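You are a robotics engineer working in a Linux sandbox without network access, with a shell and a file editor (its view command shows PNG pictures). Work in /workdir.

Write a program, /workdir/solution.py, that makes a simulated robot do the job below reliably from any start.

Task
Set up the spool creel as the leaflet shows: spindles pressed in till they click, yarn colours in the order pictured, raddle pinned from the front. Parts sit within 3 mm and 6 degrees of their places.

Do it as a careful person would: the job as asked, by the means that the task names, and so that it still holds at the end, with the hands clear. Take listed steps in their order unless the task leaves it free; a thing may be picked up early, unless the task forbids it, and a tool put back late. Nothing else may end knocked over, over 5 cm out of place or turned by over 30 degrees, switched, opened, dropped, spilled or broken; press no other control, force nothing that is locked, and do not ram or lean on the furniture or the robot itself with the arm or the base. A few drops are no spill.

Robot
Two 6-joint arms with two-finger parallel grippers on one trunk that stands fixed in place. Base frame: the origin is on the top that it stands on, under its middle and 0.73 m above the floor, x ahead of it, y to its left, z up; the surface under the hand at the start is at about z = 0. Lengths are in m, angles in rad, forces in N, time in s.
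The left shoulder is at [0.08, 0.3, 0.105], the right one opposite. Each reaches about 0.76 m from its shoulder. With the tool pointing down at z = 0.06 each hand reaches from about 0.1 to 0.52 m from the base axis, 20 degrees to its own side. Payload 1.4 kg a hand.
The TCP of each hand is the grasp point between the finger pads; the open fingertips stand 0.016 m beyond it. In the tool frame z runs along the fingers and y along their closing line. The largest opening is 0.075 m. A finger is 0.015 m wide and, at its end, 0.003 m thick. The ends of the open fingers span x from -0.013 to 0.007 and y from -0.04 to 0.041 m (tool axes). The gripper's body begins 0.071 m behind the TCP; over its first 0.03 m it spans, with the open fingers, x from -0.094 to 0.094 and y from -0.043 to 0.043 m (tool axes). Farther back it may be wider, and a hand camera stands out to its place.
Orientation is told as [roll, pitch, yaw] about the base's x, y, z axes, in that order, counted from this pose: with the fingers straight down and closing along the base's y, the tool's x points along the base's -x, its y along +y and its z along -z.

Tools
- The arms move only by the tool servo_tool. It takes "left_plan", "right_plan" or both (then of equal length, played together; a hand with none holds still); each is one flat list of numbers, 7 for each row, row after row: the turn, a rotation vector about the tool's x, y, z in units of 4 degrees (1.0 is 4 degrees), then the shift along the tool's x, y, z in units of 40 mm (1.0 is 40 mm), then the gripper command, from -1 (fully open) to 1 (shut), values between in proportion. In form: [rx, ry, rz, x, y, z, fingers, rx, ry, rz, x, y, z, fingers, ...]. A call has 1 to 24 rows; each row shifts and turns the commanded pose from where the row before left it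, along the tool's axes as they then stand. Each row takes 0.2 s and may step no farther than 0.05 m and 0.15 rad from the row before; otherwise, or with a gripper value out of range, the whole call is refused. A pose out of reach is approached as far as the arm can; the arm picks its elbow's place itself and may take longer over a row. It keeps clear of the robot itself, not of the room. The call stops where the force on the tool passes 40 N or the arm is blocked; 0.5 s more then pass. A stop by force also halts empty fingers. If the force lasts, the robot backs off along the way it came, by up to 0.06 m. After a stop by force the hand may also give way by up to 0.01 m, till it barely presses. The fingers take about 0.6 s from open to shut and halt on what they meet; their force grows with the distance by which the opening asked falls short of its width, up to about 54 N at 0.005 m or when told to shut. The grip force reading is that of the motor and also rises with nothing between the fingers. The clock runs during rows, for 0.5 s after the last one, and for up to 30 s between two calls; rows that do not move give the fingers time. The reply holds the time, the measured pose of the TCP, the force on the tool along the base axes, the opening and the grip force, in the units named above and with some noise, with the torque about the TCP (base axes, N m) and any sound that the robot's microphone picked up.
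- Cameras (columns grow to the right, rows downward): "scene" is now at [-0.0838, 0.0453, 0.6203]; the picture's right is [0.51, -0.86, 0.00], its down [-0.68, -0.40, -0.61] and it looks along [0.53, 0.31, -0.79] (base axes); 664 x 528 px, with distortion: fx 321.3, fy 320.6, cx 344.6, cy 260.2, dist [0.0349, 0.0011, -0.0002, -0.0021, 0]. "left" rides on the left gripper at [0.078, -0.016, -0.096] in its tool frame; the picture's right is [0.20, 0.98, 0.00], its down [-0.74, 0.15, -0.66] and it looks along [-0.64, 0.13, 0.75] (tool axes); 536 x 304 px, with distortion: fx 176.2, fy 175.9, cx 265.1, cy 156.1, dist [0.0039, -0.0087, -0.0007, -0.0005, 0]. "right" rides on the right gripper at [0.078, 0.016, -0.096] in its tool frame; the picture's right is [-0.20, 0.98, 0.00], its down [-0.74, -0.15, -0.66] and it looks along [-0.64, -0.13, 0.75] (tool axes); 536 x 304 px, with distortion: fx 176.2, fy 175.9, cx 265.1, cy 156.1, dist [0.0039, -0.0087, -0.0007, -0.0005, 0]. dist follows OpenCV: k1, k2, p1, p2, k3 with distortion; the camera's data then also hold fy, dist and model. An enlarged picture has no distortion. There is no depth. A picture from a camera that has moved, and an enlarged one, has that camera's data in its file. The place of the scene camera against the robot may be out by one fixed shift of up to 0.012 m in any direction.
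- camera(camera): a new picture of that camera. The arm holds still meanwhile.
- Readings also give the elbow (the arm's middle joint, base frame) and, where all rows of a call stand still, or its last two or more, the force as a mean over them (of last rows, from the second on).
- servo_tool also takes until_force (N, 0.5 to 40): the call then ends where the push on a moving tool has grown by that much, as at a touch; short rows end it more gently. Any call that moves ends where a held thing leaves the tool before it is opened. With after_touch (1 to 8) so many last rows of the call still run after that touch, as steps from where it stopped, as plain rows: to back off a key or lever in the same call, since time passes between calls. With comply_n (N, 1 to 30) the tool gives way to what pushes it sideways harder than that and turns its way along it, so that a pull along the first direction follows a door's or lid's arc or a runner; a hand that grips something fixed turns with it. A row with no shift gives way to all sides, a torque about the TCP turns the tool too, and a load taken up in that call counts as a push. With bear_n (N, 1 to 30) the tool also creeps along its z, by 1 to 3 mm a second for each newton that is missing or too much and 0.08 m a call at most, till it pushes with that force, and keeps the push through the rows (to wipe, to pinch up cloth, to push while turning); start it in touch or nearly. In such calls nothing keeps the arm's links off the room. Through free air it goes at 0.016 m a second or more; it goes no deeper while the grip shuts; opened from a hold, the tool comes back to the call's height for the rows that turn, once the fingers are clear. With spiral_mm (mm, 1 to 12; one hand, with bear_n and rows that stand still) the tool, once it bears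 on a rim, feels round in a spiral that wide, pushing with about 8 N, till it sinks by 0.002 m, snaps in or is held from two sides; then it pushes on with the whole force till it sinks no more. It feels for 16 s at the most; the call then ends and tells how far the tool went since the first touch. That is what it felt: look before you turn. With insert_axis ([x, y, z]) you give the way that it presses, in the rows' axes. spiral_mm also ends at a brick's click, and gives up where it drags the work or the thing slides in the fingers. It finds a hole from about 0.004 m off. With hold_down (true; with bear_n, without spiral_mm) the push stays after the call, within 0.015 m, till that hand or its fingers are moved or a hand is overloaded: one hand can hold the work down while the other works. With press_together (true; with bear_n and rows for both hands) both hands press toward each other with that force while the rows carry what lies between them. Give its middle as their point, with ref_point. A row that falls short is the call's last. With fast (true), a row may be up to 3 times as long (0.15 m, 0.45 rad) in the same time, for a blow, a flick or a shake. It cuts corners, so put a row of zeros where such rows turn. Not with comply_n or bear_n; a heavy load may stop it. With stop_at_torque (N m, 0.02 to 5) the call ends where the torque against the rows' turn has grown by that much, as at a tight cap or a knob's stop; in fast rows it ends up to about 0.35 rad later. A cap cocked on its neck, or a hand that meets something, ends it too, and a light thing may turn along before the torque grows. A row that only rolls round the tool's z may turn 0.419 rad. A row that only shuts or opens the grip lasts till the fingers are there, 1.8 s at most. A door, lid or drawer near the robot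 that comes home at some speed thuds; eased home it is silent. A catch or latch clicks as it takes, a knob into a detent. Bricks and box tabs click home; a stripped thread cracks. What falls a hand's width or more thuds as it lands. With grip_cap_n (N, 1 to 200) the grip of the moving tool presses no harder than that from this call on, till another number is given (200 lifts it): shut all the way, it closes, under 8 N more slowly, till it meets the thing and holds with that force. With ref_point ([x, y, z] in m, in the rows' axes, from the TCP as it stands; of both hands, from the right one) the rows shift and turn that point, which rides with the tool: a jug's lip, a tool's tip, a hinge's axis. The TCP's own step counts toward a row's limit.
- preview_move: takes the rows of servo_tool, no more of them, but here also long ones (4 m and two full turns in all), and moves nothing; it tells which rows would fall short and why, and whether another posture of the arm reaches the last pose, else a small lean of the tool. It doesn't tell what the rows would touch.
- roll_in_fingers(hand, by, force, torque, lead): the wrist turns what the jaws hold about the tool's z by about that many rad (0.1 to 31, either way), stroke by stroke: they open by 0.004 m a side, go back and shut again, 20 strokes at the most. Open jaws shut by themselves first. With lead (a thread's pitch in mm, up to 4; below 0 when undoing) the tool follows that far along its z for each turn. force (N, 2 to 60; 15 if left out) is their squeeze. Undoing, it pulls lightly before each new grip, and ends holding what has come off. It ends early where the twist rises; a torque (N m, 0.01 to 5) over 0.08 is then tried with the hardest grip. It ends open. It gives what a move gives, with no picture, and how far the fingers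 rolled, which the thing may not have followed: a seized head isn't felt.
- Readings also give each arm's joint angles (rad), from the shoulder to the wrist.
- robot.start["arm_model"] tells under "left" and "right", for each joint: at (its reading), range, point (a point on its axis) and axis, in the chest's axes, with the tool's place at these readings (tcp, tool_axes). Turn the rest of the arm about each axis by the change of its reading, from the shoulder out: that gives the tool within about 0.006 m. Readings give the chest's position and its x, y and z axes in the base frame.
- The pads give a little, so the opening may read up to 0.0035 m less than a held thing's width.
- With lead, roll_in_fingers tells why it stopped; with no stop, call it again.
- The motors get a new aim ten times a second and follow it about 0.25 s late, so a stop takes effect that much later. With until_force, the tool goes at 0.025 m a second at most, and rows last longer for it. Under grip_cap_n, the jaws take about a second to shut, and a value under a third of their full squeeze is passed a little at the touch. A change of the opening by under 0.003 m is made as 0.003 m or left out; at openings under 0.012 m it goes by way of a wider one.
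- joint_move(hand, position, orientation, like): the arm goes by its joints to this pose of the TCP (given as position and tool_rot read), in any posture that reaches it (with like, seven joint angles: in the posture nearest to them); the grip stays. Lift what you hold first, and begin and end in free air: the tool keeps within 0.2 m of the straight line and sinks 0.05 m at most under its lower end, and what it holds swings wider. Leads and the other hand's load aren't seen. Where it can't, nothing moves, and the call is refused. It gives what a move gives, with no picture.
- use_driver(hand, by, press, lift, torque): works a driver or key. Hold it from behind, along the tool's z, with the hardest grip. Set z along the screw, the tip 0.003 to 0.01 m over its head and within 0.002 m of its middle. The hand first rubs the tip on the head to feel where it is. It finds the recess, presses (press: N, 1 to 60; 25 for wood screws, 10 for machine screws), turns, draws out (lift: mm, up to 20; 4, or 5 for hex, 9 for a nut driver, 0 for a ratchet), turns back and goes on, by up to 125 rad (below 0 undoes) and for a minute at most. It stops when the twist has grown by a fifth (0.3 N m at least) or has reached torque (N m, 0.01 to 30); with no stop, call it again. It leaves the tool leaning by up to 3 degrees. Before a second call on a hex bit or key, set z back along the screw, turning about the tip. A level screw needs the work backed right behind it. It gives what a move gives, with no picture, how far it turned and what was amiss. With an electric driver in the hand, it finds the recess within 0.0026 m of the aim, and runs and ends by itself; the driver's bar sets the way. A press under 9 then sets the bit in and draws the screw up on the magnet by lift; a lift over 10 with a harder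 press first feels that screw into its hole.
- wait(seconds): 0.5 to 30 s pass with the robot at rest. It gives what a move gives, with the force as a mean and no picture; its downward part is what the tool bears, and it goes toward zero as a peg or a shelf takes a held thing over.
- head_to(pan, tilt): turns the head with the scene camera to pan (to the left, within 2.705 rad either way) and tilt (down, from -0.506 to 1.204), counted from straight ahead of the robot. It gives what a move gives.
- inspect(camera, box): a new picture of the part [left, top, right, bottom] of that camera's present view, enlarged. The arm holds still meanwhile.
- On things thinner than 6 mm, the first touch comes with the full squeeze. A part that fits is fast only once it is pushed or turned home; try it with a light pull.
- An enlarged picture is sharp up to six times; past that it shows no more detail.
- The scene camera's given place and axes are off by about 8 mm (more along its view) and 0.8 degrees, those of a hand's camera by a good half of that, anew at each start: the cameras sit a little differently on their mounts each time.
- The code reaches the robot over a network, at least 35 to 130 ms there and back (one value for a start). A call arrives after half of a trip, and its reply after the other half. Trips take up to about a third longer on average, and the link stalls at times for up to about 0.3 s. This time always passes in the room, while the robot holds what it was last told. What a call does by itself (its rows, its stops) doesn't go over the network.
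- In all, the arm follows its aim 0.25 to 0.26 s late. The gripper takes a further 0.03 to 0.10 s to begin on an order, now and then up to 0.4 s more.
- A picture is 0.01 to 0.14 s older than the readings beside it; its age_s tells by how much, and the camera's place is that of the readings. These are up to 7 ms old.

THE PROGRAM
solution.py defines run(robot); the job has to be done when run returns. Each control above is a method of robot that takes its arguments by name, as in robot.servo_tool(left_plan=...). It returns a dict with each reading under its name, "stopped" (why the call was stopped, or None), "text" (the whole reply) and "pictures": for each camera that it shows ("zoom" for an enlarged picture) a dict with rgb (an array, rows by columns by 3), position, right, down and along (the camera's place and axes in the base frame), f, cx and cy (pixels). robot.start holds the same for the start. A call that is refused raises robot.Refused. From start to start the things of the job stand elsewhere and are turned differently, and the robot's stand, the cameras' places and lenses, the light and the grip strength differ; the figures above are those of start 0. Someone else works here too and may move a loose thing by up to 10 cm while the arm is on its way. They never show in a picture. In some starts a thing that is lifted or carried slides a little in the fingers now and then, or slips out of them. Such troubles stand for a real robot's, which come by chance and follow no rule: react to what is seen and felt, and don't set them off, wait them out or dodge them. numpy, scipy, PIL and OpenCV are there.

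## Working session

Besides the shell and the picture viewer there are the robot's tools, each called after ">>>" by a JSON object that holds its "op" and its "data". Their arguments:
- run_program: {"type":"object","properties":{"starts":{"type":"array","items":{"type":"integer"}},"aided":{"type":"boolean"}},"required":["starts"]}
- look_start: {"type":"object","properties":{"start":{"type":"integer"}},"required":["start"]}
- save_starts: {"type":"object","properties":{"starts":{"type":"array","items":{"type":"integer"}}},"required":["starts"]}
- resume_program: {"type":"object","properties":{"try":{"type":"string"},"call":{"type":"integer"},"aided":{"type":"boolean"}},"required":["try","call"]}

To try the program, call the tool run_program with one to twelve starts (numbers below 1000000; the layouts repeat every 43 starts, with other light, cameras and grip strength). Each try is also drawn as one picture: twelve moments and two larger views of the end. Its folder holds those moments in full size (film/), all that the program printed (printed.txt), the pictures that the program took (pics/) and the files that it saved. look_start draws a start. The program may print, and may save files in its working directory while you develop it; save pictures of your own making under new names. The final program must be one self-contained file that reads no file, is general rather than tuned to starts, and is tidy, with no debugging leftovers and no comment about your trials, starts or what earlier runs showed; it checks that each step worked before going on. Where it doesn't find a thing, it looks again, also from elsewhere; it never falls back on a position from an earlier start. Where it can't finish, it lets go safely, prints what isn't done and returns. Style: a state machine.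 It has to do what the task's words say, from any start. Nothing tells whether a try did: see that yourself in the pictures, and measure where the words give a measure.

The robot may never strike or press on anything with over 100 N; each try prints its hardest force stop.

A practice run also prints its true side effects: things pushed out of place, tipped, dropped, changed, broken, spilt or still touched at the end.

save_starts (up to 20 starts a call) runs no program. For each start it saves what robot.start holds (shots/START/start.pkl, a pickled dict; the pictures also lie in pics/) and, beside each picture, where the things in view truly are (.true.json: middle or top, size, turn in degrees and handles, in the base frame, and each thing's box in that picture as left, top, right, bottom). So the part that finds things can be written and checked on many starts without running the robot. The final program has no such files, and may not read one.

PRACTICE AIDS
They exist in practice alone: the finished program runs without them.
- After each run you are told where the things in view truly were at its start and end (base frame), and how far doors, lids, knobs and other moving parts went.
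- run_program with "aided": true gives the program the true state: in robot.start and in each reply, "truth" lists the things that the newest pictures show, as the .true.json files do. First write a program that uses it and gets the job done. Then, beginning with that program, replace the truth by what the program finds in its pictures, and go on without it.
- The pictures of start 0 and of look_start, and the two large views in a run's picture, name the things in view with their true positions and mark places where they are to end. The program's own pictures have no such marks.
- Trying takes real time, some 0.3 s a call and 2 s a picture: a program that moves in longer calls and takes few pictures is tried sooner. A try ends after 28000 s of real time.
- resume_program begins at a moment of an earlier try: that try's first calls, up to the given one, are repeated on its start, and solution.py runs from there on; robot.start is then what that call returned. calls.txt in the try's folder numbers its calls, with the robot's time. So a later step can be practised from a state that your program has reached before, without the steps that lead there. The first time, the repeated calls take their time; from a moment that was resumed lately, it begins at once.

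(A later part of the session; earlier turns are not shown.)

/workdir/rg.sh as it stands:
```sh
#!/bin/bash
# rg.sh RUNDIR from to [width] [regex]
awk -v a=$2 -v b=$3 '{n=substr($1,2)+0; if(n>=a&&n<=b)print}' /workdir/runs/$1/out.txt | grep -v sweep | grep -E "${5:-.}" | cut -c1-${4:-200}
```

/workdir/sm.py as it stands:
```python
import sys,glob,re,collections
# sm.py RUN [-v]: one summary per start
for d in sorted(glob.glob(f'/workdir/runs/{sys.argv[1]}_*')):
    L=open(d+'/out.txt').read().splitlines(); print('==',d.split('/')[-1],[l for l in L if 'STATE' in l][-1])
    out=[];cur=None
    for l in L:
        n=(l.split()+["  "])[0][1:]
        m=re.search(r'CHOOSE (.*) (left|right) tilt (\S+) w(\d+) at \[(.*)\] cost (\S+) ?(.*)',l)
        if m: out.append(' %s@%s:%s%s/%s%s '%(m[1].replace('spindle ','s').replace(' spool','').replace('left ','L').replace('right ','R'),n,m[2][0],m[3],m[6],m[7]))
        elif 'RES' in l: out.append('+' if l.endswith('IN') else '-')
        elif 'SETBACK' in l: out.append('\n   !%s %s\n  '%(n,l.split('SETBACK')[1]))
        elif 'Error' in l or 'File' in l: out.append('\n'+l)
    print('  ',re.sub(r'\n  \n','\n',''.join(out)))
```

>>> {"op": "run_program", "data": {"starts": [46,52,21,78,43,56,126,54,16,8], "aided": true}}

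```text
start 46: the program ran to its end; ended at 585 s after 381 calls; force stops 0; side effects: none; picture: runs/048_start46/film.png
truly, at the start (base frame, m): blue warp spool middle [0.335, 0.488, 0.034], turned -62.0 degrees; orange warp spool middle [0.156, 0.341, 0.034], turned -83.0 degrees; cream warp spool middle [0.44, 0.521, 0.034], turned -104.0 degrees; green warp spool middle [0.125, 0.466, 0.034], turned -84.0 degrees; yellow warp spool middle [0.317, 0.401, 0.034], turned 5.0 degrees; red warp spool middle [0.443, 0.378, 0.034], turned -83.0 degrees; forked post middle [0.159, 0.114, 0.043], turned 69.0 degrees; forked post middle [0.298, -0.115, 0.043], turned -99.0 degrees; raddle middle [0.458, 0.16, 0.027], turned -90.0 degrees; locking pin middle [0.246, -0.193, 0.028], turned -90.0 degrees; locking pin middle [0.246, -0.247, 0.028], turned -90.0 degrees; spool spindle middle [0.363, -0.07, 0.057], turned -90.0 degrees; spool spindle middle [0.363, -0.14, 0.057], turned -90.0 degrees; spool spindle middle [0.363, -0.21, 0.057], turned -90.0 degrees; spool spindle middle [0.433, -0.07, 0.057], turned -90.0 degrees; spool spindle middle [0.433, -0.14, 0.057], turned -90.0 degrees
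truly, at the end (base frame, m): blue warp spool middle [0.335, 0.488, 0.034], turned -62.0 degrees; orange warp spool middle [0.156, 0.341, 0.034], turned -83.0 degrees; cream warp spool middle [0.44, 0.521, 0.034], turned -104.0 degrees; green warp spool middle [0.125, 0.466, 0.034], turned -84.0 degrees; yellow warp spool middle [0.317, 0.401, 0.034], turned 5.0 degrees; red warp spool middle [0.443, 0.378, 0.034], turned -83.0 degrees; forked post middle [0.246, 0.295, 0.051], turned 90.0 degrees; forked post middle [0.246, 0.025, 0.051], turned -90.0 degrees; raddle middle [0.246, 0.16, 0.085], turned -90.0 degrees; locking pin middle [0.239, 0.295, 0.081], turned -91.0 degrees; locking pin middle [0.24, 0.025, 0.081], turned 80.0 degrees; spool spindle middle [0.363, -0.07, 0.057], turned -90.0 degrees; spool spindle middle [0.363, -0.14, 0.057], turned -90.0 degrees; spool spindle middle [0.363, -0.21, 0.057], turned -90.0 degrees; spool spindle middle [0.433, -0.07, 0.057], turned -90.0 degrees; spool spindle middle [0.433, -0.14, 0.057], turned -90.0 degrees
The creel is set up.

start 52: the program ran to its end; ended at 439 s after 328 calls; force stops 0; side effects: none; picture: runs/048_start52/film.png
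truly, at the start (base frame, m): blue warp spool middle [0.322, 0.078, 0.034], turned -79.0 degrees; orange warp spool middle [0.103, -0.07, 0.034], turned -110.0 degrees; cream warp spool middle [0.48, 0.005, 0.034], turned -64.0 degrees; green warp spool middle [0.159, 0.05, 0.034], turned -88.0 degrees; yellow warp spool middle [0.329, -0.022, 0.034], turned -85.0 degrees; red warp spool middle [0.396, -0.01, 0.034], turned -91.0 degrees; forked post middle [0.152, -0.169, 0.043], turned -20.0 degrees; forked post middle [0.148, -0.426, 0.043], turned 131.0 degrees; raddle middle [0.431, -0.24, 0.025], turned -94.0 degrees; locking pin middle [0.246, -0.593, 0.028], turned -90.0 degrees; locking pin middle [0.246, -0.647, 0.028], turned -90.0 degrees; spool spindle middle [0.363, -0.47, 0.057], turned -90.0 degrees; spool spindle middle [0.363, -0.54, 0.057], turned -90.0 degrees; spool spindle middle [0.363, -0.61, 0.057], turned -90.0 degrees; spool spindle middle [0.433, -0.47, 0.057], turned -90.0 degrees; spool spindle middle [0.433, -0.54, 0.057], turned -90.0 degrees
truly, at the end (base frame, m): blue warp spool middle [0.322, 0.078, 0.034], turned -79.0 degrees; orange warp spool middle [0.103, -0.07, 0.034], turned -110.0 degrees; cream warp spool middle [0.48, 0.005, 0.034], turned -64.0 degrees; green warp spool middle [0.159, 0.05, 0.034], turned -88.0 degrees; yellow warp spool middle [0.329, -0.022, 0.034], turned -85.0 degrees; red warp spool middle [0.396, -0.01, 0.034], turned -91.0 degrees; forked post middle [0.246, -0.105, 0.051], turned 90.0 degrees; forked post middle [0.246, -0.375, 0.051], turned 90.0 degrees; raddle middle [0.246, -0.241, 0.085], turned 90.0 degrees; locking pin middle [0.239, -0.375, 0.081], turned -89.0 degrees; locking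 pin middle [0.238, -0.106, 0.081], turned -88.0 degrees; spool spindle middle [0.363, -0.47, 0.057], turned -90.0 degrees; spool spindle middle [0.363, -0.54, 0.057], turned -90.0 degrees; spool spindle middle [0.363, -0.61, 0.057], turned -90.0 degrees; spool spindle middle [0.433, -0.47, 0.057], turned -90.0 degrees; spool spindle middle [0.433, -0.54, 0.057], turned -90.0 degrees
The creel is set up.

start 21: the program ran to its end; ended at 559 s after 364 calls; force stops 0; side effects: none; picture: runs/048_start21/film.png
truly, at the start (base frame, m): blue warp spool middle [0.294, 0.64, 0.034], turned -73.0 degrees; orange warp spool middle [0.074, 0.456, 0.034], turned -9.0 degrees; cream warp spool middle [0.47, 0.63, 0.034], turned -64.0 degrees; green warp spool middle [0.07, 0.682, 0.034], turned 33.0 degrees; yellow warp spool middle [0.244, 0.555, 0.034], turned 45.0 degrees; red warp spool middle [0.408, 0.529, 0.034], turned -118.0 degrees; forked post middle [0.42, -0.12, 0.043], turned -147.0 degrees; forked post middle [0.462, 0.072, 0.043], turned 135.0 degrees; raddle middle [0.408, 0.31, 0.027], turned -90.0 degrees; locking pin middle [0.196, -0.043, 0.028], turned -90.0 degrees; locking pin middle [0.196, -0.097, 0.028], turned -90.0 degrees; spool spindle middle [0.313, 0.08, 0.057], turned -90.0 degrees; spool spindle middle [0.313, 0.01, 0.057], turned -90.0 degrees; spool spindle middle [0.313, -0.06, 0.057], turned -90.0 degrees; spool spindle middle [0.383, 0.08, 0.057], turned -90.0 degrees; spool spindle middle [0.383, 0.01, 0.057], turned -90.0 degrees
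truly, at the end (base frame, m): blue warp spool middle [0.294, 0.64, 0.034], turned -73.0 degrees; orange warp spool middle [0.074, 0.456, 0.034], turned -9.0 degrees; cream warp spool middle [0.47, 0.63, 0.034], turned -64.0 degrees; yellow warp spool middle [0.244, 0.555, 0.034], turned 45.0 degrees; red warp spool middle [0.408, 0.529, 0.034], turned -118.0 degrees; forked post middle [0.196, 0.175, 0.051], turned -89.0 degrees; forked post middle [0.196, 0.445, 0.051], turned -90.0 degrees; raddle middle [0.196, 0.31, 0.085], turned -90.0 degrees; locking pin middle [0.189, 0.174, 0.081], turned -86.0 degrees; locking pin middle [0.189, 0.445, 0.081], turned -88.0 degrees; spool spindle middle [0.313, 0.08, 0.057], turned -90.0 degrees; spool spindle middle [0.313, 0.01, 0.057], turned -90.0 degrees; spool spindle middle [0.313, -0.06, 0.057], turned -90.0 degrees; spool spindle middle [0.383, 0.08, 0.057], turned -90.0 degrees; spool spindle middle [0.383, 0.01, 0.057], turned -90.0 degrees; spool spindle middle [0.383, -0.06, 0.057], turned -90.0 degrees
The creel is set up.

start 78: the program ran to its end; ended at 513 s after 378 calls; force stops 0; side effects: none; picture: runs/048_start78/film.png
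truly, at the start (base frame, m): blue warp spool middle [0.324, 0.394, 0.034], turned -89.0 degrees; orange warp spool middle [0.155, 0.217, 0.034], turned -112.0 degrees; cream warp spool middle [0.424, 0.405, 0.034], turned -79.0 degrees; green warp spool middle [0.143, 0.427, 0.034], turned -80.0 degrees; yellow warp spool middle [0.271, 0.299, 0.034], turned 144.0 degrees; red warp spool middle [0.447, 0.295, 0.034], turned -70.0 degrees; forked post middle [0.535, -0.214, 0.043], turned 70.0 degrees; forked post middle [0.184, -0.201, 0.043], turned 30.0 degrees; raddle middle [0.458, 0.06, 0.027], turned -90.0 degrees; locking pin middle [0.246, -0.293, 0.028], turned -90.0 degrees; locking pin middle [0.246, -0.347, 0.028], turned -90.0 degrees; spool spindle middle [0.363, -0.17, 0.057], turned -90.0 degrees; spool spindle middle [0.363, -0.24, 0.057], turned -90.0 degrees; spool spindle middle [0.363, -0.31, 0.057], turned -90.0 degrees; spool spindle middle [0.433, -0.17, 0.057], turned -90.0 degrees; spool spindle middle [0.433, -0.24, 0.057], turned -90.0 degrees
truly, at the end (base frame, m): blue warp spool middle [0.324, 0.394, 0.034], turned -89.0 degrees; orange warp spool middle [0.155, 0.217, 0.034], turned -112.0 degrees; cream warp spool middle [0.424, 0.405, 0.034], turned -79.0 degrees; green warp spool middle [0.143, 0.427, 0.034], turned -80.0 degrees; yellow warp spool middle [0.271, 0.299, 0.034], turned 144.0 degrees; red warp spool middle [0.447, 0.295, 0.034], turned -70.0 degrees; forked post middle [0.246, -0.075, 0.051], turned 89.0 degrees; forked post middle [0.246, 0.195, 0.051], turned 90.0 degrees; raddle middle [0.246, 0.059, 0.085], turned -90.0 degrees; locking pin middle [0.239, -0.075, 0.081], turned 78.0 degrees; locking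 pin middle [0.239, 0.195, 0.081], turned -91.0 degrees; spool spindle middle [0.363, -0.17, 0.057], turned -90.0 degrees; spool spindle middle [0.363, -0.24, 0.057], turned -90.0 degrees; spool spindle middle [0.363, -0.31, 0.057], turned -90.0 degrees; spool spindle middle [0.433, -0.17, 0.057], turned -90.0 degrees; spool spindle middle [0.433, -0.24, 0.057], turned -90.0 degrees
The creel is set up.

start 43: the program ran to its end; ended at 481 s after 334 calls; force stops 0; side effects: none; picture: runs/048_start43/film.png
truly, at the start (base frame, m): blue warp spool middle [0.327, 0.695, 0.034], turned -92.0 degrees; orange warp spool middle [0.136, 0.556, 0.034], turned -98.0 degrees; cream warp spool middle [0.49, 0.687, 0.034], turned -93.0 degrees; green warp spool middle [0.102, 0.663, 0.034], turned 119.0 degrees; yellow warp spool middle [0.268, 0.574, 0.034], turned -91.0 degrees; red warp spool middle [0.506, 0.609, 0.034], turned 124.0 degrees; forked post middle [0.45, -0.089, 0.043], turned 79.0 degrees; forked post middle [0.247, -0.087, 0.043], turned 136.0 degrees; raddle middle [0.458, 0.36, 0.027], turned -90.0 degrees; locking pin middle [0.246, 0.007, 0.028], turned -90.0 degrees; locking pin middle [0.246, -0.047, 0.028], turned -90.0 degrees; spool spindle middle [0.363, 0.13, 0.057], turned -90.0 degrees; spool spindle middle [0.363, 0.06, 0.057], turned -90.0 degrees; spool spindle middle [0.363, -0.01, 0.057], turned -90.0 degrees; spool spindle middle [0.433, 0.13, 0.057], turned -90.0 degrees; spool spindle middle [0.433, 0.06, 0.057], turned -90.0 degrees
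truly, at the end (base frame, m): blue warp spool middle [0.327, 0.695, 0.034], turned -92.0 degrees; orange warp spool middle [0.136, 0.556, 0.034], turned -98.0 degrees; cream warp spool middle [0.49, 0.687, 0.034], turned -93.0 degrees; yellow warp spool middle [0.268, 0.574, 0.034], turned -91.0 degrees; red warp spool middle [0.506, 0.609, 0.034], turned 124.0 degrees; forked post middle [0.246, 0.225, 0.051], turned 90.0 degrees; forked post middle [0.246, 0.495, 0.051], turned -90.0 degrees; raddle middle [0.246, 0.361, 0.085], turned -90.0 degrees; locking pin middle [0.239, 0.496, 0.081], turned -90.0 degrees; locking pin middle [0.24, 0.225, 0.081], turned -79.0 degrees; spool spindle middle [0.363, 0.13, 0.057], turned -90.0 degrees; spool spindle middle [0.363, 0.06, 0.057], turned -90.0 degrees; spool spindle middle [0.363, -0.01, 0.057], turned -90.0 degrees; spool spindle middle [0.433, 0.13, 0.057], turned -90.0 degrees; spool spindle middle [0.433, 0.06, 0.057], turned -90.0 degrees; spool spindle middle [0.433, -0.01, 0.057], turned -90.0 degrees
The creel is set up.

start 56: the program ran to its end; ended at 367 s after 265 calls; force stops 0; side effects: none; picture: runs/048_start56/film.png
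truly, at the start (base frame, m): blue warp spool middle [0.33, 0.278, 0.034], turned -102.0 degrees; orange warp spool middle [0.115, 0.159, 0.034], turned -90.0 degrees; cream warp spool middle [0.503, 0.288, 0.034], turned -123.0 degrees; green warp spool middle [0.204, 0.386, 0.034], turned 161.0 degrees; yellow warp spool middle [0.186, 0.192, 0.034], turned -99.0 degrees; red warp spool middle [0.361, 0.18, 0.034], turned -102.0 degrees; forked post middle [0.131, -0.208, 0.043], turned 168.0 degrees; forked post middle [0.118, -0.056, 0.043], turned -23.0 degrees; raddle middle [0.497, -0.027, 0.025], turned -87.0 degrees; locking pin middle [0.246, -0.393, 0.028], turned -90.0 degrees; locking pin middle [0.246, -0.447, 0.028], turned -90.0 degrees; spool spindle middle [0.363, -0.27, 0.057], turned -90.0 degrees; spool spindle middle [0.363, -0.34, 0.057], turned -90.0 degrees; spool spindle middle [0.363, -0.41, 0.057], turned -90.0 degrees; spool spindle middle [0.433, -0.27, 0.057], turned -90.0 degrees; spool spindle middle [0.433, -0.34, 0.057], turned -90.0 degrees
truly, at the end (base frame, m): blue warp spool middle [0.33, 0.278, 0.034], turned -102.0 degrees; orange warp spool middle [0.115, 0.159, 0.034], turned -90.0 degrees; cream warp spool middle [0.503, 0.288, 0.034], turned -123.0 degrees; green warp spool middle [0.204, 0.386, 0.034], turned 161.0 degrees; yellow warp spool middle [0.186, 0.192, 0.034], turned -99.0 degrees; red warp spool middle [0.361, 0.18, 0.034], turned -102.0 degrees; forked post middle [0.246, -0.175, 0.051], turned -90.0 degrees; forked post middle [0.246, 0.095, 0.051], turned 90.0 degrees; raddle middle [0.246, -0.04, 0.085], turned -90.0 degrees; locking pin middle [0.246, -0.393, 0.028], turned -90.0 degrees;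 locking pin middle [0.238, 0.095, 0.081], turned -90.0 degrees; spool spindle middle [0.363, -0.27, 0.057], turned -90.0 degrees; spool spindle middle [0.363, -0.34, 0.057], turned -90.0 degrees; spool spindle middle [0.363, -0.41, 0.057], turned -90.0 degrees; spool spindle middle [0.433, -0.27, 0.057], turned -90.0 degrees; spool spindle middle [0.433, -0.34, 0.057], turned -90.0 degrees
Setback in 'plan': no grasp gets a part to the right pin
Setback in 'plan': no grasp gets a part to the right pin
Setback in 'plan': no grasp gets a part to the right pin
Setback in 'plan': no grasp gets a part to the right pin
stopped for practice

start 126: the program ran to its end; ended at 401 s after 281 calls; force stops 0; side effects: none; picture: runs/048_start126/film.png
truly, at the start (base frame, m): blue warp spool middle [0.275, 0.714, 0.034], turned -56.0 degrees; orange warp spool middle [0.105, 0.528, 0.034], turned -106.0 degrees; cream warp spool middle [0.342, 0.785, 0.034], turned -82.0 degrees; green warp spool middle [0.109, 0.778, 0.034], turned -118.0 degrees; yellow warp spool middle [0.287, 0.64, 0.034], turned -175.0 degrees; red warp spool middle [0.355, 0.669, 0.034], turned -73.0 degrees; forked post middle [0.137, -0.074, 0.043], turned 155.0 degrees; forked post middle [0.484, 0.067, 0.043], turned 179.0 degrees; raddle middle [0.408, 0.41, 0.027], turned -90.0 degrees; locking pin middle [0.196, 0.057, 0.028], turned -90.0 degrees; locking pin middle [0.196, 0.003, 0.028], turned -90.0 degrees; spool spindle middle [0.313, 0.18, 0.057], turned -90.0 degrees; spool spindle middle [0.313, 0.11, 0.057], turned -90.0 degrees; spool spindle middle [0.313, 0.04, 0.057], turned -90.0 degrees; spool spindle middle [0.383, 0.18, 0.057], turned -90.0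 degrees; spool spindle middle [0.383, 0.11, 0.057], turned -90.0 degrees
truly, at the end (base frame, m): blue warp spool middle [0.275, 0.714, 0.034], turned -56.0 degrees; orange warp spool middle [0.105, 0.528, 0.034], turned -106.0 degrees; cream warp spool middle [0.342, 0.785, 0.034], turned -82.0 degrees; yellow warp spool middle [0.287, 0.64, 0.034], turned -175.0 degrees; red warp spool middle [0.355, 0.669, 0.034], turned -73.0 degrees; forked post middle [0.196, 0.275, 0.051], turned -90.0 degrees; forked post middle [0.196, 0.545, 0.051], turned -90.0 degrees; raddle middle [0.196, 0.41, 0.085], turned -90.0 degrees; locking pin middle [0.376, -0.401, 0.018], turned 120.0 degrees; locking pin middle [0.189, 0.545, 0.081], turned -92.0 degrees; spool spindle middle [0.313, 0.18, 0.057], turned -90.0 degrees; spool spindle middle [0.313, 0.11, 0.057], turned -90.0 degrees; spool spindle middle [0.313, 0.04, 0.057], turned -90.0 degrees; spool spindle middle [0.383, 0.18, 0.057], turned -90.0 degrees; spool spindle middle [0.383, 0.11, 0.057], turned -90.0 degrees; spool spindle middle [0.383, 0.04, 0.057], turned -90.0 degrees
Setback in 'release': the hand can't reach that far
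Setback in 'recover': the hand can't reach that far
Setback in 'plan': no grasp gets a part to the right pin
Setback in 'plan': no grasp gets a part to the right pin
stopped for practice

start 54: the program ran to its end; ended at 447 s after 341 calls; force stops 0; side effects: none; picture: runs/048_start54/film.png
truly, at the start (base frame, m): blue warp spool middle [0.314, 0.586, 0.034], turned 11.0 degrees; orange warp spool middle [0.167, 0.49, 0.034], turned 159.0 degrees; cream warp spool middle [0.426, 0.59, 0.034], turned 76.0 degrees; green warp spool middle [0.173, 0.653, 0.034], turned -80.0 degrees; yellow warp spool middle [0.283, 0.509, 0.034], turned -58.0 degrees; red warp spool middle [0.471, 0.478, 0.034], turned -108.0 degrees; forked post middle [0.302, -0.028, 0.043], turned -131.0 degrees; forked post middle [0.139, 0.198, 0.043], turned -174.0 degrees; raddle middle [0.458, 0.26, 0.027], turned -90.0 degrees; locking pin middle [0.246, -0.093, 0.028], turned -90.0 degrees; locking pin middle [0.246, -0.147, 0.028], turned -90.0 degrees; spool spindle middle [0.363, 0.03, 0.057], turned -90.0 degrees; spool spindle middle [0.363, -0.04, 0.057], turned -90.0 degrees; spool spindle middle [0.363, -0.11, 0.057], turned -90.0 degrees; spool spindle middle [0.433, 0.03, 0.057], turned -90.0 degrees; spool spindle middle [0.433, -0.04, 0.057], turned -90.0 degrees
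truly, at the end (base frame, m): blue warp spool middle [0.314, 0.586, 0.034], turned 11.0 degrees; orange warp spool middle [0.167, 0.49, 0.034], turned 159.0 degrees; cream warp spool middle [0.426, 0.59, 0.034], turned 76.0 degrees; green warp spool middle [0.173, 0.653, 0.034], turned -80.0 degrees; yellow warp spool middle [0.283, 0.509, 0.034], turned -58.0 degrees; red warp spool middle [0.471, 0.478, 0.034], turned -108.0 degrees; forked post middle [0.246, 0.125, 0.051], turned -90.0 degrees; forked post middle [0.246, 0.395, 0.051], turned 90.0 degrees; raddle middle [0.246, 0.259, 0.085], turned -90.0 degrees; locking pin middle [0.239, 0.394, 0.081], turned -90.0 degrees; locking pin middle [0.24, 0.124, 0.081], turned -92.0 degrees; spool spindle middle [0.363, 0.03, 0.057], turned -90.0 degrees; spool spindle middle [0.363, -0.04, 0.057], turned -90.0 degrees; spool spindle middle [0.363, -0.11, 0.057], turned -90.0 degrees; spool spindle middle [0.433, 0.03, 0.057], turned -90.0 degrees; spool spindle middle [0.433, -0.04, 0.057], turned -90.0 degrees
The creel is set up.

start 16: the program ran to its end; ended at 1096 s after 847 calls; force stops 0; side effects: none; picture: runs/048_start16/film.png
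truly, at the start (base frame, m): blue warp spool middle [0.314, 0.49, 0.034], turned -89.0 degrees; orange warp spool middle [0.15, 0.272, 0.034], turned -7.0 degrees; cream warp spool middle [0.454, 0.473, 0.034], turned 20.0 degrees; green warp spool middle [0.162, 0.507, 0.034], turned -80.0 degrees; yellow warp spool middle [0.272, 0.394, 0.034], turned -104.0 degrees; red warp spool middle [0.471, 0.4, 0.034], turned -86.0 degrees; forked post middle [0.34, -0.272, 0.043], turned 41.0 degrees; forked post middle [0.553, -0.126, 0.043], turned -77.0 degrees; raddle middle [0.43, 0.12, 0.025], turned -92.0 degrees; locking pin middle [0.246, -0.193, 0.028], turned -90.0 degrees; locking pin middle [0.246, -0.247, 0.028], turned -90.0 degrees; spool spindle middle [0.363, -0.07, 0.057], turned -90.0 degrees; spool spindle middle [0.363, -0.14, 0.057], turned -90.0 degrees; spool spindle middle [0.363, -0.21, 0.057], turned -90.0 degrees; spool spindle middle [0.433, -0.07, 0.057], turned -90.0 degrees; spool spindle middle [0.433, -0.14, 0.057], turned -90.0 degrees
truly, at the end (base frame, m): blue warp spool middle [0.314, 0.49, 0.034], turned -89.0 degrees; orange warp spool middle [0.15, 0.272, 0.034], turned -7.0 degrees; cream warp spool middle [0.454, 0.473, 0.034], turned 20.0 degrees; green warp spool middle [0.162, 0.507, 0.034], turned -80.0 degrees; yellow warp spool middle [0.272, 0.394, 0.034], turned -104.0 degrees; red warp spool middle [0.471, 0.4, 0.034], turned -86.0 degrees; forked post middle [0.246, 0.295, 0.051], turned 89.0 degrees; forked post middle [0.246, 0.025, 0.051], turned -90.0 degrees; raddle middle [0.246, 0.16, 0.085], turned -90.0 degrees; locking pin middle [0.239, 0.296, 0.081], turned 84.0 degrees; locking pin middle [0.239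, 0.024, 0.081], turned 79.0 degrees; spool spindle middle [0.363, -0.07, 0.057], turned -90.0 degrees; spool spindle middle [0.363, -0.14, 0.057], turned -90.0 degrees; spool spindle middle [0.363, -0.21, 0.057], turned -90.0 degrees; spool spindle middle [0.433, -0.07, 0.057], turned -90.0 degrees; spool spindle middle [0.433, -0.14, 0.057], turned -90.0 degrees
Setback in 'insert': the pin doesn't go in
Setback in 'insert': the pin doesn't go in
The creel is set up.

start 8: the program ran to its end; ended at 577 s after 404 calls; force stops 0; side effects: none; picture: runs/048_start8/film.png
truly, at the start (base frame, m): blue warp spool middle [0.353, 0.583, 0.034], turned -10.0 degrees; orange warp spool middle [0.114, 0.404, 0.034], turned -92.0 degrees; cream warp spool middle [0.441, 0.586, 0.034], turned 122.0 degrees; green warp spool middle [0.156, 0.555, 0.034], turned -124.0 degrees; yellow warp spool middle [0.337, 0.492, 0.034], turned -116.0 degrees; red warp spool middle [0.425, 0.506, 0.034], turned -81.0 degrees; forked post middle [0.168, 0.119, 0.043], turned -24.0 degrees; forked post middle [0.091, 0.075, 0.043], turned -59.0 degrees; raddle middle [0.421, 0.227, 0.025], turned -90.0 degrees; locking pin middle [0.246, -0.093, 0.028], turned -90.0 degrees; locking pin middle [0.246, -0.147, 0.028], turned -90.0 degrees; spool spindle middle [0.363, 0.03, 0.057], turned -90.0 degrees; spool spindle middle [0.363, -0.04, 0.057], turned -90.0 degrees; spool spindle middle [0.363, -0.11, 0.057], turned -90.0 degrees; spool spindle middle [0.433, 0.03, 0.057], turned -90.0 degrees; spool spindle middle [0.433, -0.04, 0.057], turned -90.0 degrees
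truly, at the end (base frame, m): blue warp spool middle [0.353, 0.583, 0.034], turned -10.0 degrees; orange warp spool middle [0.114, 0.404, 0.034], turned -92.0 degrees; cream warp spool middle [0.441, 0.586, 0.034], turned 122.0 degrees; green warp spool middle [0.156, 0.555, 0.034], turned -124.0 degrees; yellow warp spool middle [0.337, 0.492, 0.034], turned -116.0 degrees; red warp spool middle [0.425, 0.506, 0.034], turned -81.0 degrees; forked post middle [0.246, 0.395, 0.051], turned 91.0 degrees; forked post middle [0.246, 0.125, 0.051], turned -90.0 degrees; raddle middle [0.246, 0.259, 0.085], turned 90.0 degrees; locking pin middle [0.239, 0.125, 0.081], turned -79.0 degrees; locking pin middle [0.239, 0.394, 0.081], turned -89.0 degrees; spool spindle middle [0.363, 0.03, 0.057], turned -90.0 degrees; spool spindle middle [0.363, -0.04, 0.057], turned -90.0 degrees; spool spindle middle [0.363, -0.11, 0.057], turned -90.0 degrees; spool spindle middle [0.433, 0.03, 0.057], turned -90.0 degrees; spool spindle middle [0.433, -0.04, 0.057], turned -90.0 degrees
The creel is set up.
```

```bash
cd /workdir; rm -rf runs/048*/pics; python3 sm.py 048 | cut -c1-420; for d in runs/048_*; do echo ${d#runs/} $(grep -E "WORK|FINAL pin|PUSH|pushed out" $d/out.txt | sed -E 's/.*WORK (.*) -> (.*)/w\1>\2/; s/.*FINAL pin \S+ \[\s*\S+\s+\S+\s+(\S+)\s*\].*/F\1 |/; s/.*PUSH .* pin (.)\w+ tilt (\S+).*/P\1\2/; s/.*pushed out (....).*/O\1/'); done
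```

```text
== 048_start126 [281 401s] STATE recover cpu 96 wall 713 mem 371
    Lpost@33:l15/1.8 + Rpost@74:l-0/3.6 + raddle@120:l-0/2.4 ++ Lpin@169:l100/5.6 -++
   !237  release the hand can't reach that far
   !237  recover the hand can't reach that far
   Rpin@237:r100/5.1 
   !280  plan no grasp gets a part to the right pin
   !281  plan no grasp gets a part to the right pin
  
== 048_start16 [847 1096s] STATE report cpu 136 wall 1601 mem 318
    Lpost@35:r60/4.3 ----+ Rpost@163:l60/4.4 -+ raddle@224:l-0/2.2 ++ Lpin@276:l90/11.6via  Lpin@306:r100/6.6 --------
   !438  insert the pin doesn't go in
  --------
   !540  insert the pin doesn't go in
  +------+ push-out@725:r-90/2.8via  Rpin@741:r-70/5.9 ++
== 048_start21 [364 558s] STATE report cpu 90 wall 886 mem 305
    Lpost@38:l15/1.4 + Rpost@83:r30/2.4 -+ raddle@150:l-0/3.1 ++ push-out@210:r-100/3.0via  Lpin@225:l-70/6.0 ++ Rpin@295:r100/6.1 ++
== 048_start43 [334 481s] STATE report cpu 78 wall 751 mem 302
    Lpost@41:l45/1.9 + Rpost@98:l30/1.8 + raddle@142:l-0/2.4 ++ Lpin@194:l70/5.8 ++ Rpin@255:r80/4.8 ++
== 048_start46 [381 585s] STATE report cpu 92 wall 903 mem 252
    Lpost@33:l-0/1.5 + Rpost@75:l30/1.7 + raddle@116:l15/2.3 ++ Lpin@164:r-70/8.5 ++ push-out@287:r-100/2.9via  Rpin@303:r-70/6.1 ++
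== 048_start52 [328 439s] STATE report cpu 91 wall 803 mem 340
    Lpost@33:r-0/1.6 + Rpost@71:r-15/2.9 + raddle@111:r-0/2.7 ++ Lpin@170:r-50/4.8 ++ Rpin@242:r-60/6.7 ++
== 048_start54 [341 447s] STATE report cpu 84 wall 823 mem 306
    Lpost@34:l-15/2.3 + Rpost@74:l45/1.8 + raddle@118:l-0/2.6 ++ Lpin@172:l-60/6.0 ++ Rpin@233:l-50/4.4 -++
== 048_start56 [265 367s] STATE recover cpu 94 wall 687 mem 256
    Lpost@18:l15/2.1 + Rpost@67:r-0/5.4 -+ raddle@122:r15/2.8 ++ Lpin@189:r-50/4.7 ++
   !265  plan no grasp gets a part to the right pin
   !265  plan no grasp gets a part to the right pin
   !265  plan no grasp gets a part to the right pin
   !265  plan no grasp gets a part to the right pin
  
== 048_start78 [378 513s] STATE report cpu 90 wall 860 mem 308
    Lpost@34:l30/1.7 + Rpost@74:r30/2.3 + raddle@140:r30/2.5 ++ Lpin@203:r-70/8.1 -++ push-out@300:r-90/4.9via  Rpin@315:r-80/7.6 ++
== 048_start8 [404 576s] STATE report cpu 95 wall 979 mem 313
    Lpost@78:l-0/1.4 + Rpost@117:l15/2.0 + raddle@158:l-0/3.1 ++ Lpin@230:l-50/5.0 ++ Rpin@317:r80/4.8 -++
048_start126 w21.7>13.0 w13.0>6.1 w6.1>1.3
048_start16 w18.1>14.6 w14.6>10.7 w10.7>8.8 F11.14 | Pr-75 O25.1 w18.1>11.0 w11.0>4.6 w4.6>0.1 F1.64 | F6.74 | Pr-75 F1.47 |
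048_start21 O25.5 w19.2>12.4 w12.4>4.3 w4.3>0.3 F2.04 | w20.4>13.7 w13.7>8.4 w8.4>1.4 F2.07 |
048_start43 w22.2>15.0 w15.0>6.3 w6.3>1.0 F1.81 | w19.8>12.0 w12.0>6.8 w6.8>1.4 F1.62 |
048_start46 w20.6>13.4 w13.4>7.8 w7.8>4.4 w4.4>-0.9 F4.76 | Pr-75 F2.37 | O25.7 w19.1>11.4 w11.4>2.5 F4.27 | Pr80 F1.11 |
048_start52 w20.1>13.6 w13.6>11.0 w11.0>2.5 F2.49 | w20.3>19.2 w19.2>12.7 w12.7>4.7 w4.7>-0.3 F2.57 |
048_start54 w18.9>10.8 w10.8>2.1 F2.18 | w19.6>11.3 w11.3>3.7 w3.7>-0.1 F3.87 | Pl-60 F1.8 |
048_start56 w20.2>13.0 w13.0>4.7 w4.7>0.7 F2.57 |
048_start78 w19.7>13.4 w13.4>7.5 w7.5>1.2 F1.76 | O25.6 w19.6>12.7 w12.7>9.0 w9.0>1.2 F2.37 |
048_start8 w18.2>10.3 w10.3>3.1 w3.1>1.4 F2.89 | Pl-60 F1.97 | w19.5>11.4 w11.4>6.6 w6.6>1.5 F1.93 |
```

```bash
cd /workdir; ./rg.sh 048_start16 300 385 170 "true lock|true fork|  at |RES|grip off|pre-close|pic" | head -64
```

```text
[300 398s]    true locking pin [ 147. -175.   19.] 47.0 83
[301 400s]    true locking pin [ 147. -176.   12.] 47.0 82
[302 402s]    true locking pin [ 147. -176.   12.] 46.0 82
[303 403s]    true locking pin [ 147. -176.    8.] 60.0 90
[306 406s]    pic 73 l f152 r14 pin 0.73/173 base 0.65/188 leaflet 0.86/82 holder 0.86/260 block 0.87/87 rack 0.97/86 rack 0.68/49 rests 0.75/109 | [-1.   0.3  0.3  0.2  
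[316 445s]    pic 74 r f152 r12 pin 0.69/173 base 0.61/160 leaflet 0.82/108 holder 0.93/260 block 0.87/176 rack 0.93/162 rack 0.62/98 rests 0.70/84 | [ 0.2  1.2  0.9  0.1
[319 447s]    pic 75 r f152 r8 pin 0.71/172 base 0.63/125 leaflet 0.84/84 holder 0.93/260 block 0.87/154 rack 0.92/155 rack 0.58/82 rests 0.70/30 | [-0.2  0.2 -0.   0.1 -
[323 450s]    pic 76 r f152 r8 pin 0.77/172 base 0.63/81 leaflet 0.85/60 holder 0.92/260 block 0.78/119 rack 0.86/152 rack 0.68/75 | [ 1.  -0.4 -0.4 -0.1  0.  -0.3] [-0.4
[326 451s]    pic 77 r f152 r8 pin 0.76/172 base 0.60/94 leaflet 0.86/73 holder 0.93/260 block 0.82/114 rack 0.88/147 rack 0.66/66 rests 0.22/2 | [-0.1  0.   0.1 -0.  -0.
[326 451s] pre-close [ 0.46 -0.38 -0.    7.35  2.37  7.68] 
[327 451s]    true locking pin [ 147. -175.    8.] 61.0 90
[328 453s]    true locking pin [ 147. -176.   34.] 61.0 90
[330 455s]    pic 78 r f152 r8 pin 0.77/153 base 0.64/126 leaflet 0.83/93 holder 0.92/260 block 0.82/118 rack 0.91/173 rack 0.63/91 rests 0.64/43 | [-0.3  0.1  0.1  0.2  
[330 455s] grip off [ 0.06 -0.27 -1.36 -1.69 27.41 -7.64] w 14.3
[331 455s]    true locking pin [228.  61. 150.] 151.0 79
[332 461s]    true locking pin [195. 296. 232.] 74.0 94
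[333 465s]    true locking pin [194. 292.  78.] 73.0 94
[335 468s]    pic 79 r f152 r23 post 0.77/104 pin 0.74/157 | [ 1.2 -0.9 -1.4 -0.2  0.  -0.2] [-0.  -0.   0.   0.2  0.   0.2] [-0.7  0.2 -0.2 -0.1  1.2 -0.2]
[335 468s]    at [-0.14  3.77 47.09] [-0.08  1.44  0.39] F [ -3.  -10.1  -0.2]
[336 468s]    true locking pin [203. 295.  83.] 77.0 93
[337 469s]    true locking pin [203. 295.  82.] 77.0 93
[339 470s]    pic 80 r f152 r8 post 0.86/163 pin 0.75/111 base 0.96/2 | [-0.  -0.2  0.3 -0.   0.  -0.1] [ 0.   0.  -0.   0.2 -0.   0.2] [ 0.   0.1  0.  -0.   0.7 -0. ]
[339 470s]    at [-1.17 -0.75 37.87] [ 0.19  0.92 -0.05] F [ -4.1 -11.   -0.8]
[340 470s]    true locking pin [203. 295.  81.] 79.0 93
[342 471s]    pic 81 r f152 r8 post 0.88/162 pin 0.78/111 base 0.98/1 | [ 0.2 -0.2  0.  -0.  -0.  -0.1] [-0.   0.  -0.   0.  -0.   0.1] [0.1 0.  0.  0.  0.6 0.1]
[342 471s]    at [-0.89  0.21 37.63] [-0.02  0.78  0.17] F [ -4.4 -11.2  -1.1]
[343 471s]    true forked post [247. 295.  52.] 91.0 2
[343 471s]    true locking pin [209. 295.  82.] 78.0 93
[345 477s]    pic 82 r f152 r16 post 0.84/189 pin 0.84/73 base 0.97/3 | [-1.   0.4  0.1 -0.1 -0.5  0. ] [ 0.  -0.   0.   0.2  0.9  0.4] [-0.1 -0.  -0.  -0.   0.5 -0.1]
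[345 477s]    at [-0.43 -0.16 32.91] [-0.84  1.17  0.25] F [-2.5 -7.9 -1.3]
[345 477s] RES pin 0 above -1.9 OUT
[346 477s]    true forked post [246. 295.  51.] 91.0 0
[346 477s]    true locking pin [206. 294.  78.] 78.0 93
[347 478s]    true locking pin [204. 295.  79.] 81.0 92
[348 479s]    true locking pin [204. 296.  80.] 82.0 92
[350 480s]    pic 83 r f152 r8 post 0.85/170 pin 0.74/86 base 0.99/2 | [ 0.9 -0.5 -0.7 -0.   0.4 -0.2] [-0.  -0.   0.  -0.1 -0.9  0. ] [ 0.1 -0.   0.  -0.   0.5 -0.1]
[350 480s]    at [ 0.93  0.09 35.7 ] [ 0.18  0.34 -0.17] F [-0.6 -0.7 -0.7]
[351 480s]    true forked post [248. 295.  52.] 90.0 3
[351 480s]    true locking pin [209. 297.  84.] 83.0 91
[353 486s]    pic 84 r f152 r16 post 0.85/191 pin 0.77/64 base 0.99/2 | [-1.2  0.3  0.9 -0.1 -0.8  0.3] [ 0.   0.   0.  -0.5  1.4 -0.2] [ 0.1 -0.   0.   0.   0.5  0. ]
[353 486s]    at [-0.74 -1.74 33.87] [-0.24  0.57 -0.38] F [-1.6 -1.2  0.9]
[353 486s] RES pin 1 above -0.9 OUT
[354 486s]    true locking pin [206. 295.  79.] 83.0 91
[355 487s]    true locking pin [206. 295.  80.] 83.0 91
[358 489s]    pic 85 r f152 r8 post 0.86/175 pin 0.72/89 base 1.00/3 | [ 1.5 -0.5 -1.4 -0.   0.5 -0.2] [-0.  -0.1  0.   0.3 -1.5 -0.1] [-0.   0.1 -0.  -0.   0.2 -0. ]
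[358 489s]    at [-0.61  1.38 34.06] [ 0.3   0.49 -0.11] F [ 1.4  5.9 -1.5]
[359 489s]    true locking pin [204. 294.  81.] 83.0 91
[361 491s]    true locking pin [204. 294.  82.] 83.0 91
[362 492s]    true locking pin [204. 293.  81.] 83.0 91
[364 493s]    pic 86 r f152 r8 post 0.90/154 pin 0.69/105 base 0.99/2 | [ 1.1 -0.5  0.  -0.   0.1 -0.2] [-0.   0.  -0.  -0.1 -0.3  0. ] [0.1 0.1 0.1 0.  0.5 0. ]
[364 493s]    at [-2.02  1.92 35.75] [ 0.28  0.81 -0.12] F [ 0.  -0.3 -0.9]
[365 493s]    true locking pin [203. 295.  86.] 84.0 91
[366 494s]    true locking pin [202. 293.  82.] 85.0 91
[367 495s]    true locking pin [202. 296.  85.] 85.0 91
[368 496s]    true locking pin [202. 295.  83.] 85.0 91
[370 497s]    pic 87 r f152 r8 post 0.88/153 pin 0.73/101 | [ 0.2 -0.1  1.   0.1 -0.  -0. ] [ 0.   0.  -0.  -0.2  0.   0. ] [ 0.  -0.   0.   0.   0.2  0.1]
[370 497s]    at [-2.53 -0.76 37.83] [ 0.43  0.13 -0.1 ] F [-0.1  0.5  1.3]
[371 497s]    true locking pin [202. 295.  81.] 85.0 91
[373 498s]    pic 88 r f152 r8 post 0.88/157 pin 0.75/101 | [-0.1 -0.1 -0.1 -0.   0.  -0. ] [ 0.  0. -0.  0. -0.  0.] [ 0.  -0.   0.   0.   0.2  0. ]
[373 498s]    at [-1.18  0.99 37.77] [0.46 0.3  0.09] F [-2.4 -7.1  1. ]
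[374 498s]    true locking pin [207. 295.  81.] 86.0 91
[376 504s]    pic 89 r f152 r16 post 0.91/180 pin 0.81/64 base 0.96/3 | [-1.4  0.7  0.1  0.  -0.   0.2] [ 0.  -0.  -0.   0.2  0.2  0. ] [ 0.  -0.   0.   0.   0.2  0.1]
[376 504s]    at [-1.    0.57 32.19] [ 0.41  0.33 -0.01] F [-0.7 -1.8  0.7]
[376 504s] RES pin 2 above -2.6 OUT
```

```bash
cd /workdir; awk '{n=substr($1,2)+0; if(n>=377&&n<=640)print}' runs/048_start16/out.txt | grep -E "true lock|true fork|  at |RES|24 rows" | awk '/true lock/{p=$0; next} /true fork/{f=$0; next} /24 rows/{print "  hover:", at, "| true", hp; next} /  at /{at=$4" "$5" "$6" "$7" "$8" "$9" "$10" "$11; hp=p; sub(/.*pin /,"",hp); next} /RES/{sub(/.*post /,"",f); print $1,$5,$7,$8, "end:", at, "| true", hp, "post", f}' | cut -c1-150
```

```text
  hover: [ 3. -0.31 37.23] [0.09 0.16 0.04] F | true [202. 298.  79.] 86.0 91
[392 3 -0.9 OUT end: [ 1.92 -1.97 33.87] [-0.18 0.18 -0.23] F | true [207. 299.  81.] 86.0 91 post [247. 295.  51.] 90.0 2
  hover: [-0.16 0.74 36.09] [ 0.16 -0.02 0.06] F | true [203. 296.  81.] 87.0 90
[407 4 -1.2 OUT end: [-2.36 -2.51 33.56] [-0.16 0.32 -0.38] F [ | true [208. 296.  85.] 87.0 90 post [247. 295.  52.] 90.0 2
  hover: [-1.83 1.19 35.45] [ 0.27 -0.05 0.03] F | true [204. 294.  82.] 88.0 90
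[414 5 -1.1 OUT end: [-3.37 -0.92 33.67] [-0.07 0.42 -0.31] F [-2.3 | true [209. 294.  85.] 88.0 90 post [247. 295.  52.] 90.0 2
  hover: [ 0.78 -0.15 36.18] [ 0.29 -0.01 -0.14] | true [203. 297.  81.] 89.0 90
[427 6 -1.1 OUT end: [ 0.29 -1.98 33.66] [ 0.3 -0.16 -0.45] | true [206. 298.  82.] 89.0 90 post [247. 295.  51.] 90.0 1
  hover: [-1.09 0.12 37.18] [ 0.38 -0.36 -0.16] F | true [202. 295.  82.] 89.0 90
[437 7 -1.4 OUT end: [-3.94 -3.02 33.39] [-0.19 -0.14 -0.56] F [-1.9 | true [208. 296.  87.] 89.0 90 post [247. 295.  51.] 90.0 1
  hover: [-0.45 -0.58 37.21] [ 0.19 -0.26 0.01] F | true [202. 296.  81.] 89.0 90
[454 0 -2.8 OUT end: [-0.41 -0.14 31.96] [ 0. -0.34 0.22] F | true [208. 297.  82.] 89.0 90 post [247. 295.  51.] 90.0 1
  hover: [ 0.81 -0.55 33.97] [-0.04 -0.57 0.31] F | true [205. 297.  81.] 90.0 90
[461 1 -1.1 OUT end: [ 0.98 -1.39 33.65] [-0.35 -0.65 0.24] F | true [206. 298.  81.] 89.0 90 post [247. 295.  51.] 90.0 1
  hover: [-1.05 0.81 38.31] [-0.08 0.27 -0.11] F [ | true [201. 295.  81.] 87.0 91
[476 2 -1.3 OUT end: [-3.81 -3.37 33.51] [-0.18 0.3 -0.59] F [-4.2 | true [207. 296.  86.] 87.0 91 post [247. 295.  51.] 90.0 1
  hover: [ 2.75 -0.2 35.15] [ 0.47 0.01 -0.11] | true [204. 298.  79.] 88.0 90
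[486 3 -0.9 OUT end: [ 4.1 -1.01 33.87] [ 0.02 0.21 -0.25] | true [208. 300.  80.] 89.0 90 post [247. 295.  51.] 90.0 1
  hover: [ 0.19 -0.13 36.89] [ 0.4 0.18 -0.44] | true [203. 297.  81.] 88.0 90
[499 4 -1.1 OUT end: [-2.26 -5.09 33.66] [ 0.24 0.39 -1.03] F | true [207. 299.  87.] 88.0 90 post [247. 295.  51.] 90.0 1
  hover: [-3.12 0.21 36.48] [ 0.46 0.18 -0.18] F | true [203. 294.  83.] 88.0 90
[509 5 -1.3 OUT end: [-4.61 0.26 33.47] [ 0.02 0.51 -0.18] F | true [209. 293.  85.] 89.0 90 post [247. 295.  51.] 90.0 1
  hover: [ 1.88 0.43 38.63] [ 0.57 -0.45 0.05] | true [201. 297.  80.] 91.0 89
[529 6 -0.9 OUT end: [ 1.4 -1.48 33.88] [ 0.62 -0.42 0.1 | true [207. 298.  82.] 92.0 89 post [247. 295.  51.] 90.0 1
  hover: [-1.09 1.34 33.84] [0.82 0.29 0.03] F [ | true [206. 295.  81.] 90.0 90
[539 7 -1.1 OUT end: [-3.15 -4.39 33.71] [-0.14 0.65 -0.59] F [-0.7 | true [208. 297.  87.] 88.0 90 post [247. 295.  51.] 90.0 1
  hover: [ 0.31 -0.35 39.57] [ 0.01 -0.46 -0.11] | true [200. 297.  81.] 90.0 90
[555 0 -5.1 IN end: [-0.19 -0.48 29.71] [-0.33 -0.45 -0.07] F [ | true [210. 296.  81.] 87.0 91 post [247. 295.  51.] 90.0 1
  hover: [-0.06 -0.12 26.71] [-0.26 -0.32 0.05] F [-3.3 | true [213. 296.  81.] 87.0 91
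[562 0 -2.9 OUT end: [-0.12 0.27 22.02] [-0.24 -0.52 0.11] F [-1.9 | true [217. 296.  81.] 87.0 91 post [246. 295.  51.] 89.0 0
  hover: [ 1.48 -0.12 24.64] [ 0.08 0.32 -0.27] | true [214. 297.  80.] 84.0 91
[572 1 -2.2 OUT end: [ 0.39 0.9 22.72] [0.32 0.13 0.04] F | true [216. 296.  80.] 81.0 92 post [245. 296.  51.] 90.0 1
  hover: [-0.25 0.51 25.7 ] [0.11 0.65 0.1 ] | true [213. 293.  81.] 80.0 92
[581 2 0.7 OUT end: [-0.32 0.73 25.58] [-0.01 0.68 0.35] F [-0.2 | true [214. 292.  81.] 81.0 92 post [246.  24.  51.] -90.0 2
  hover: [ 1.5 -0.07 28.39] [-0.25 1.28 0.02] F | true [211. 299.  80.] 78.0 93
[602 3 -0.5 OUT end: [ 1.51 0.85 24.38] [-0.4 0.76 0.16] F | true [214. 297.  79.] 71.0 94 post [246. 296.  51.] 90.0 2
  hover: [ 0.52 0.62 28.03] [0.59 0.4 0.81] F | true [210. 296.  81.] 75.0 93
[612 4 -2.8 OUT end: [ 0.94 1.28 22.09] [0.81 0.27 0.74] F | true [216. 296.  80.] 77.0 92 post [245. 296.  52.] 90.0 2
  hover: [-1.77 1.07 27.85] [-0.12 0.09 -0.36] F [ | true [207. 290.  82.] 91.0 90
[632 5 3.2 OUT end: [-4.36 0.43 28.13] [-0.12 -0.67 -0.19] F [ | true [210. 290.  85.] 105.0 87 post [246. 293.  53.] 90.0 3
```

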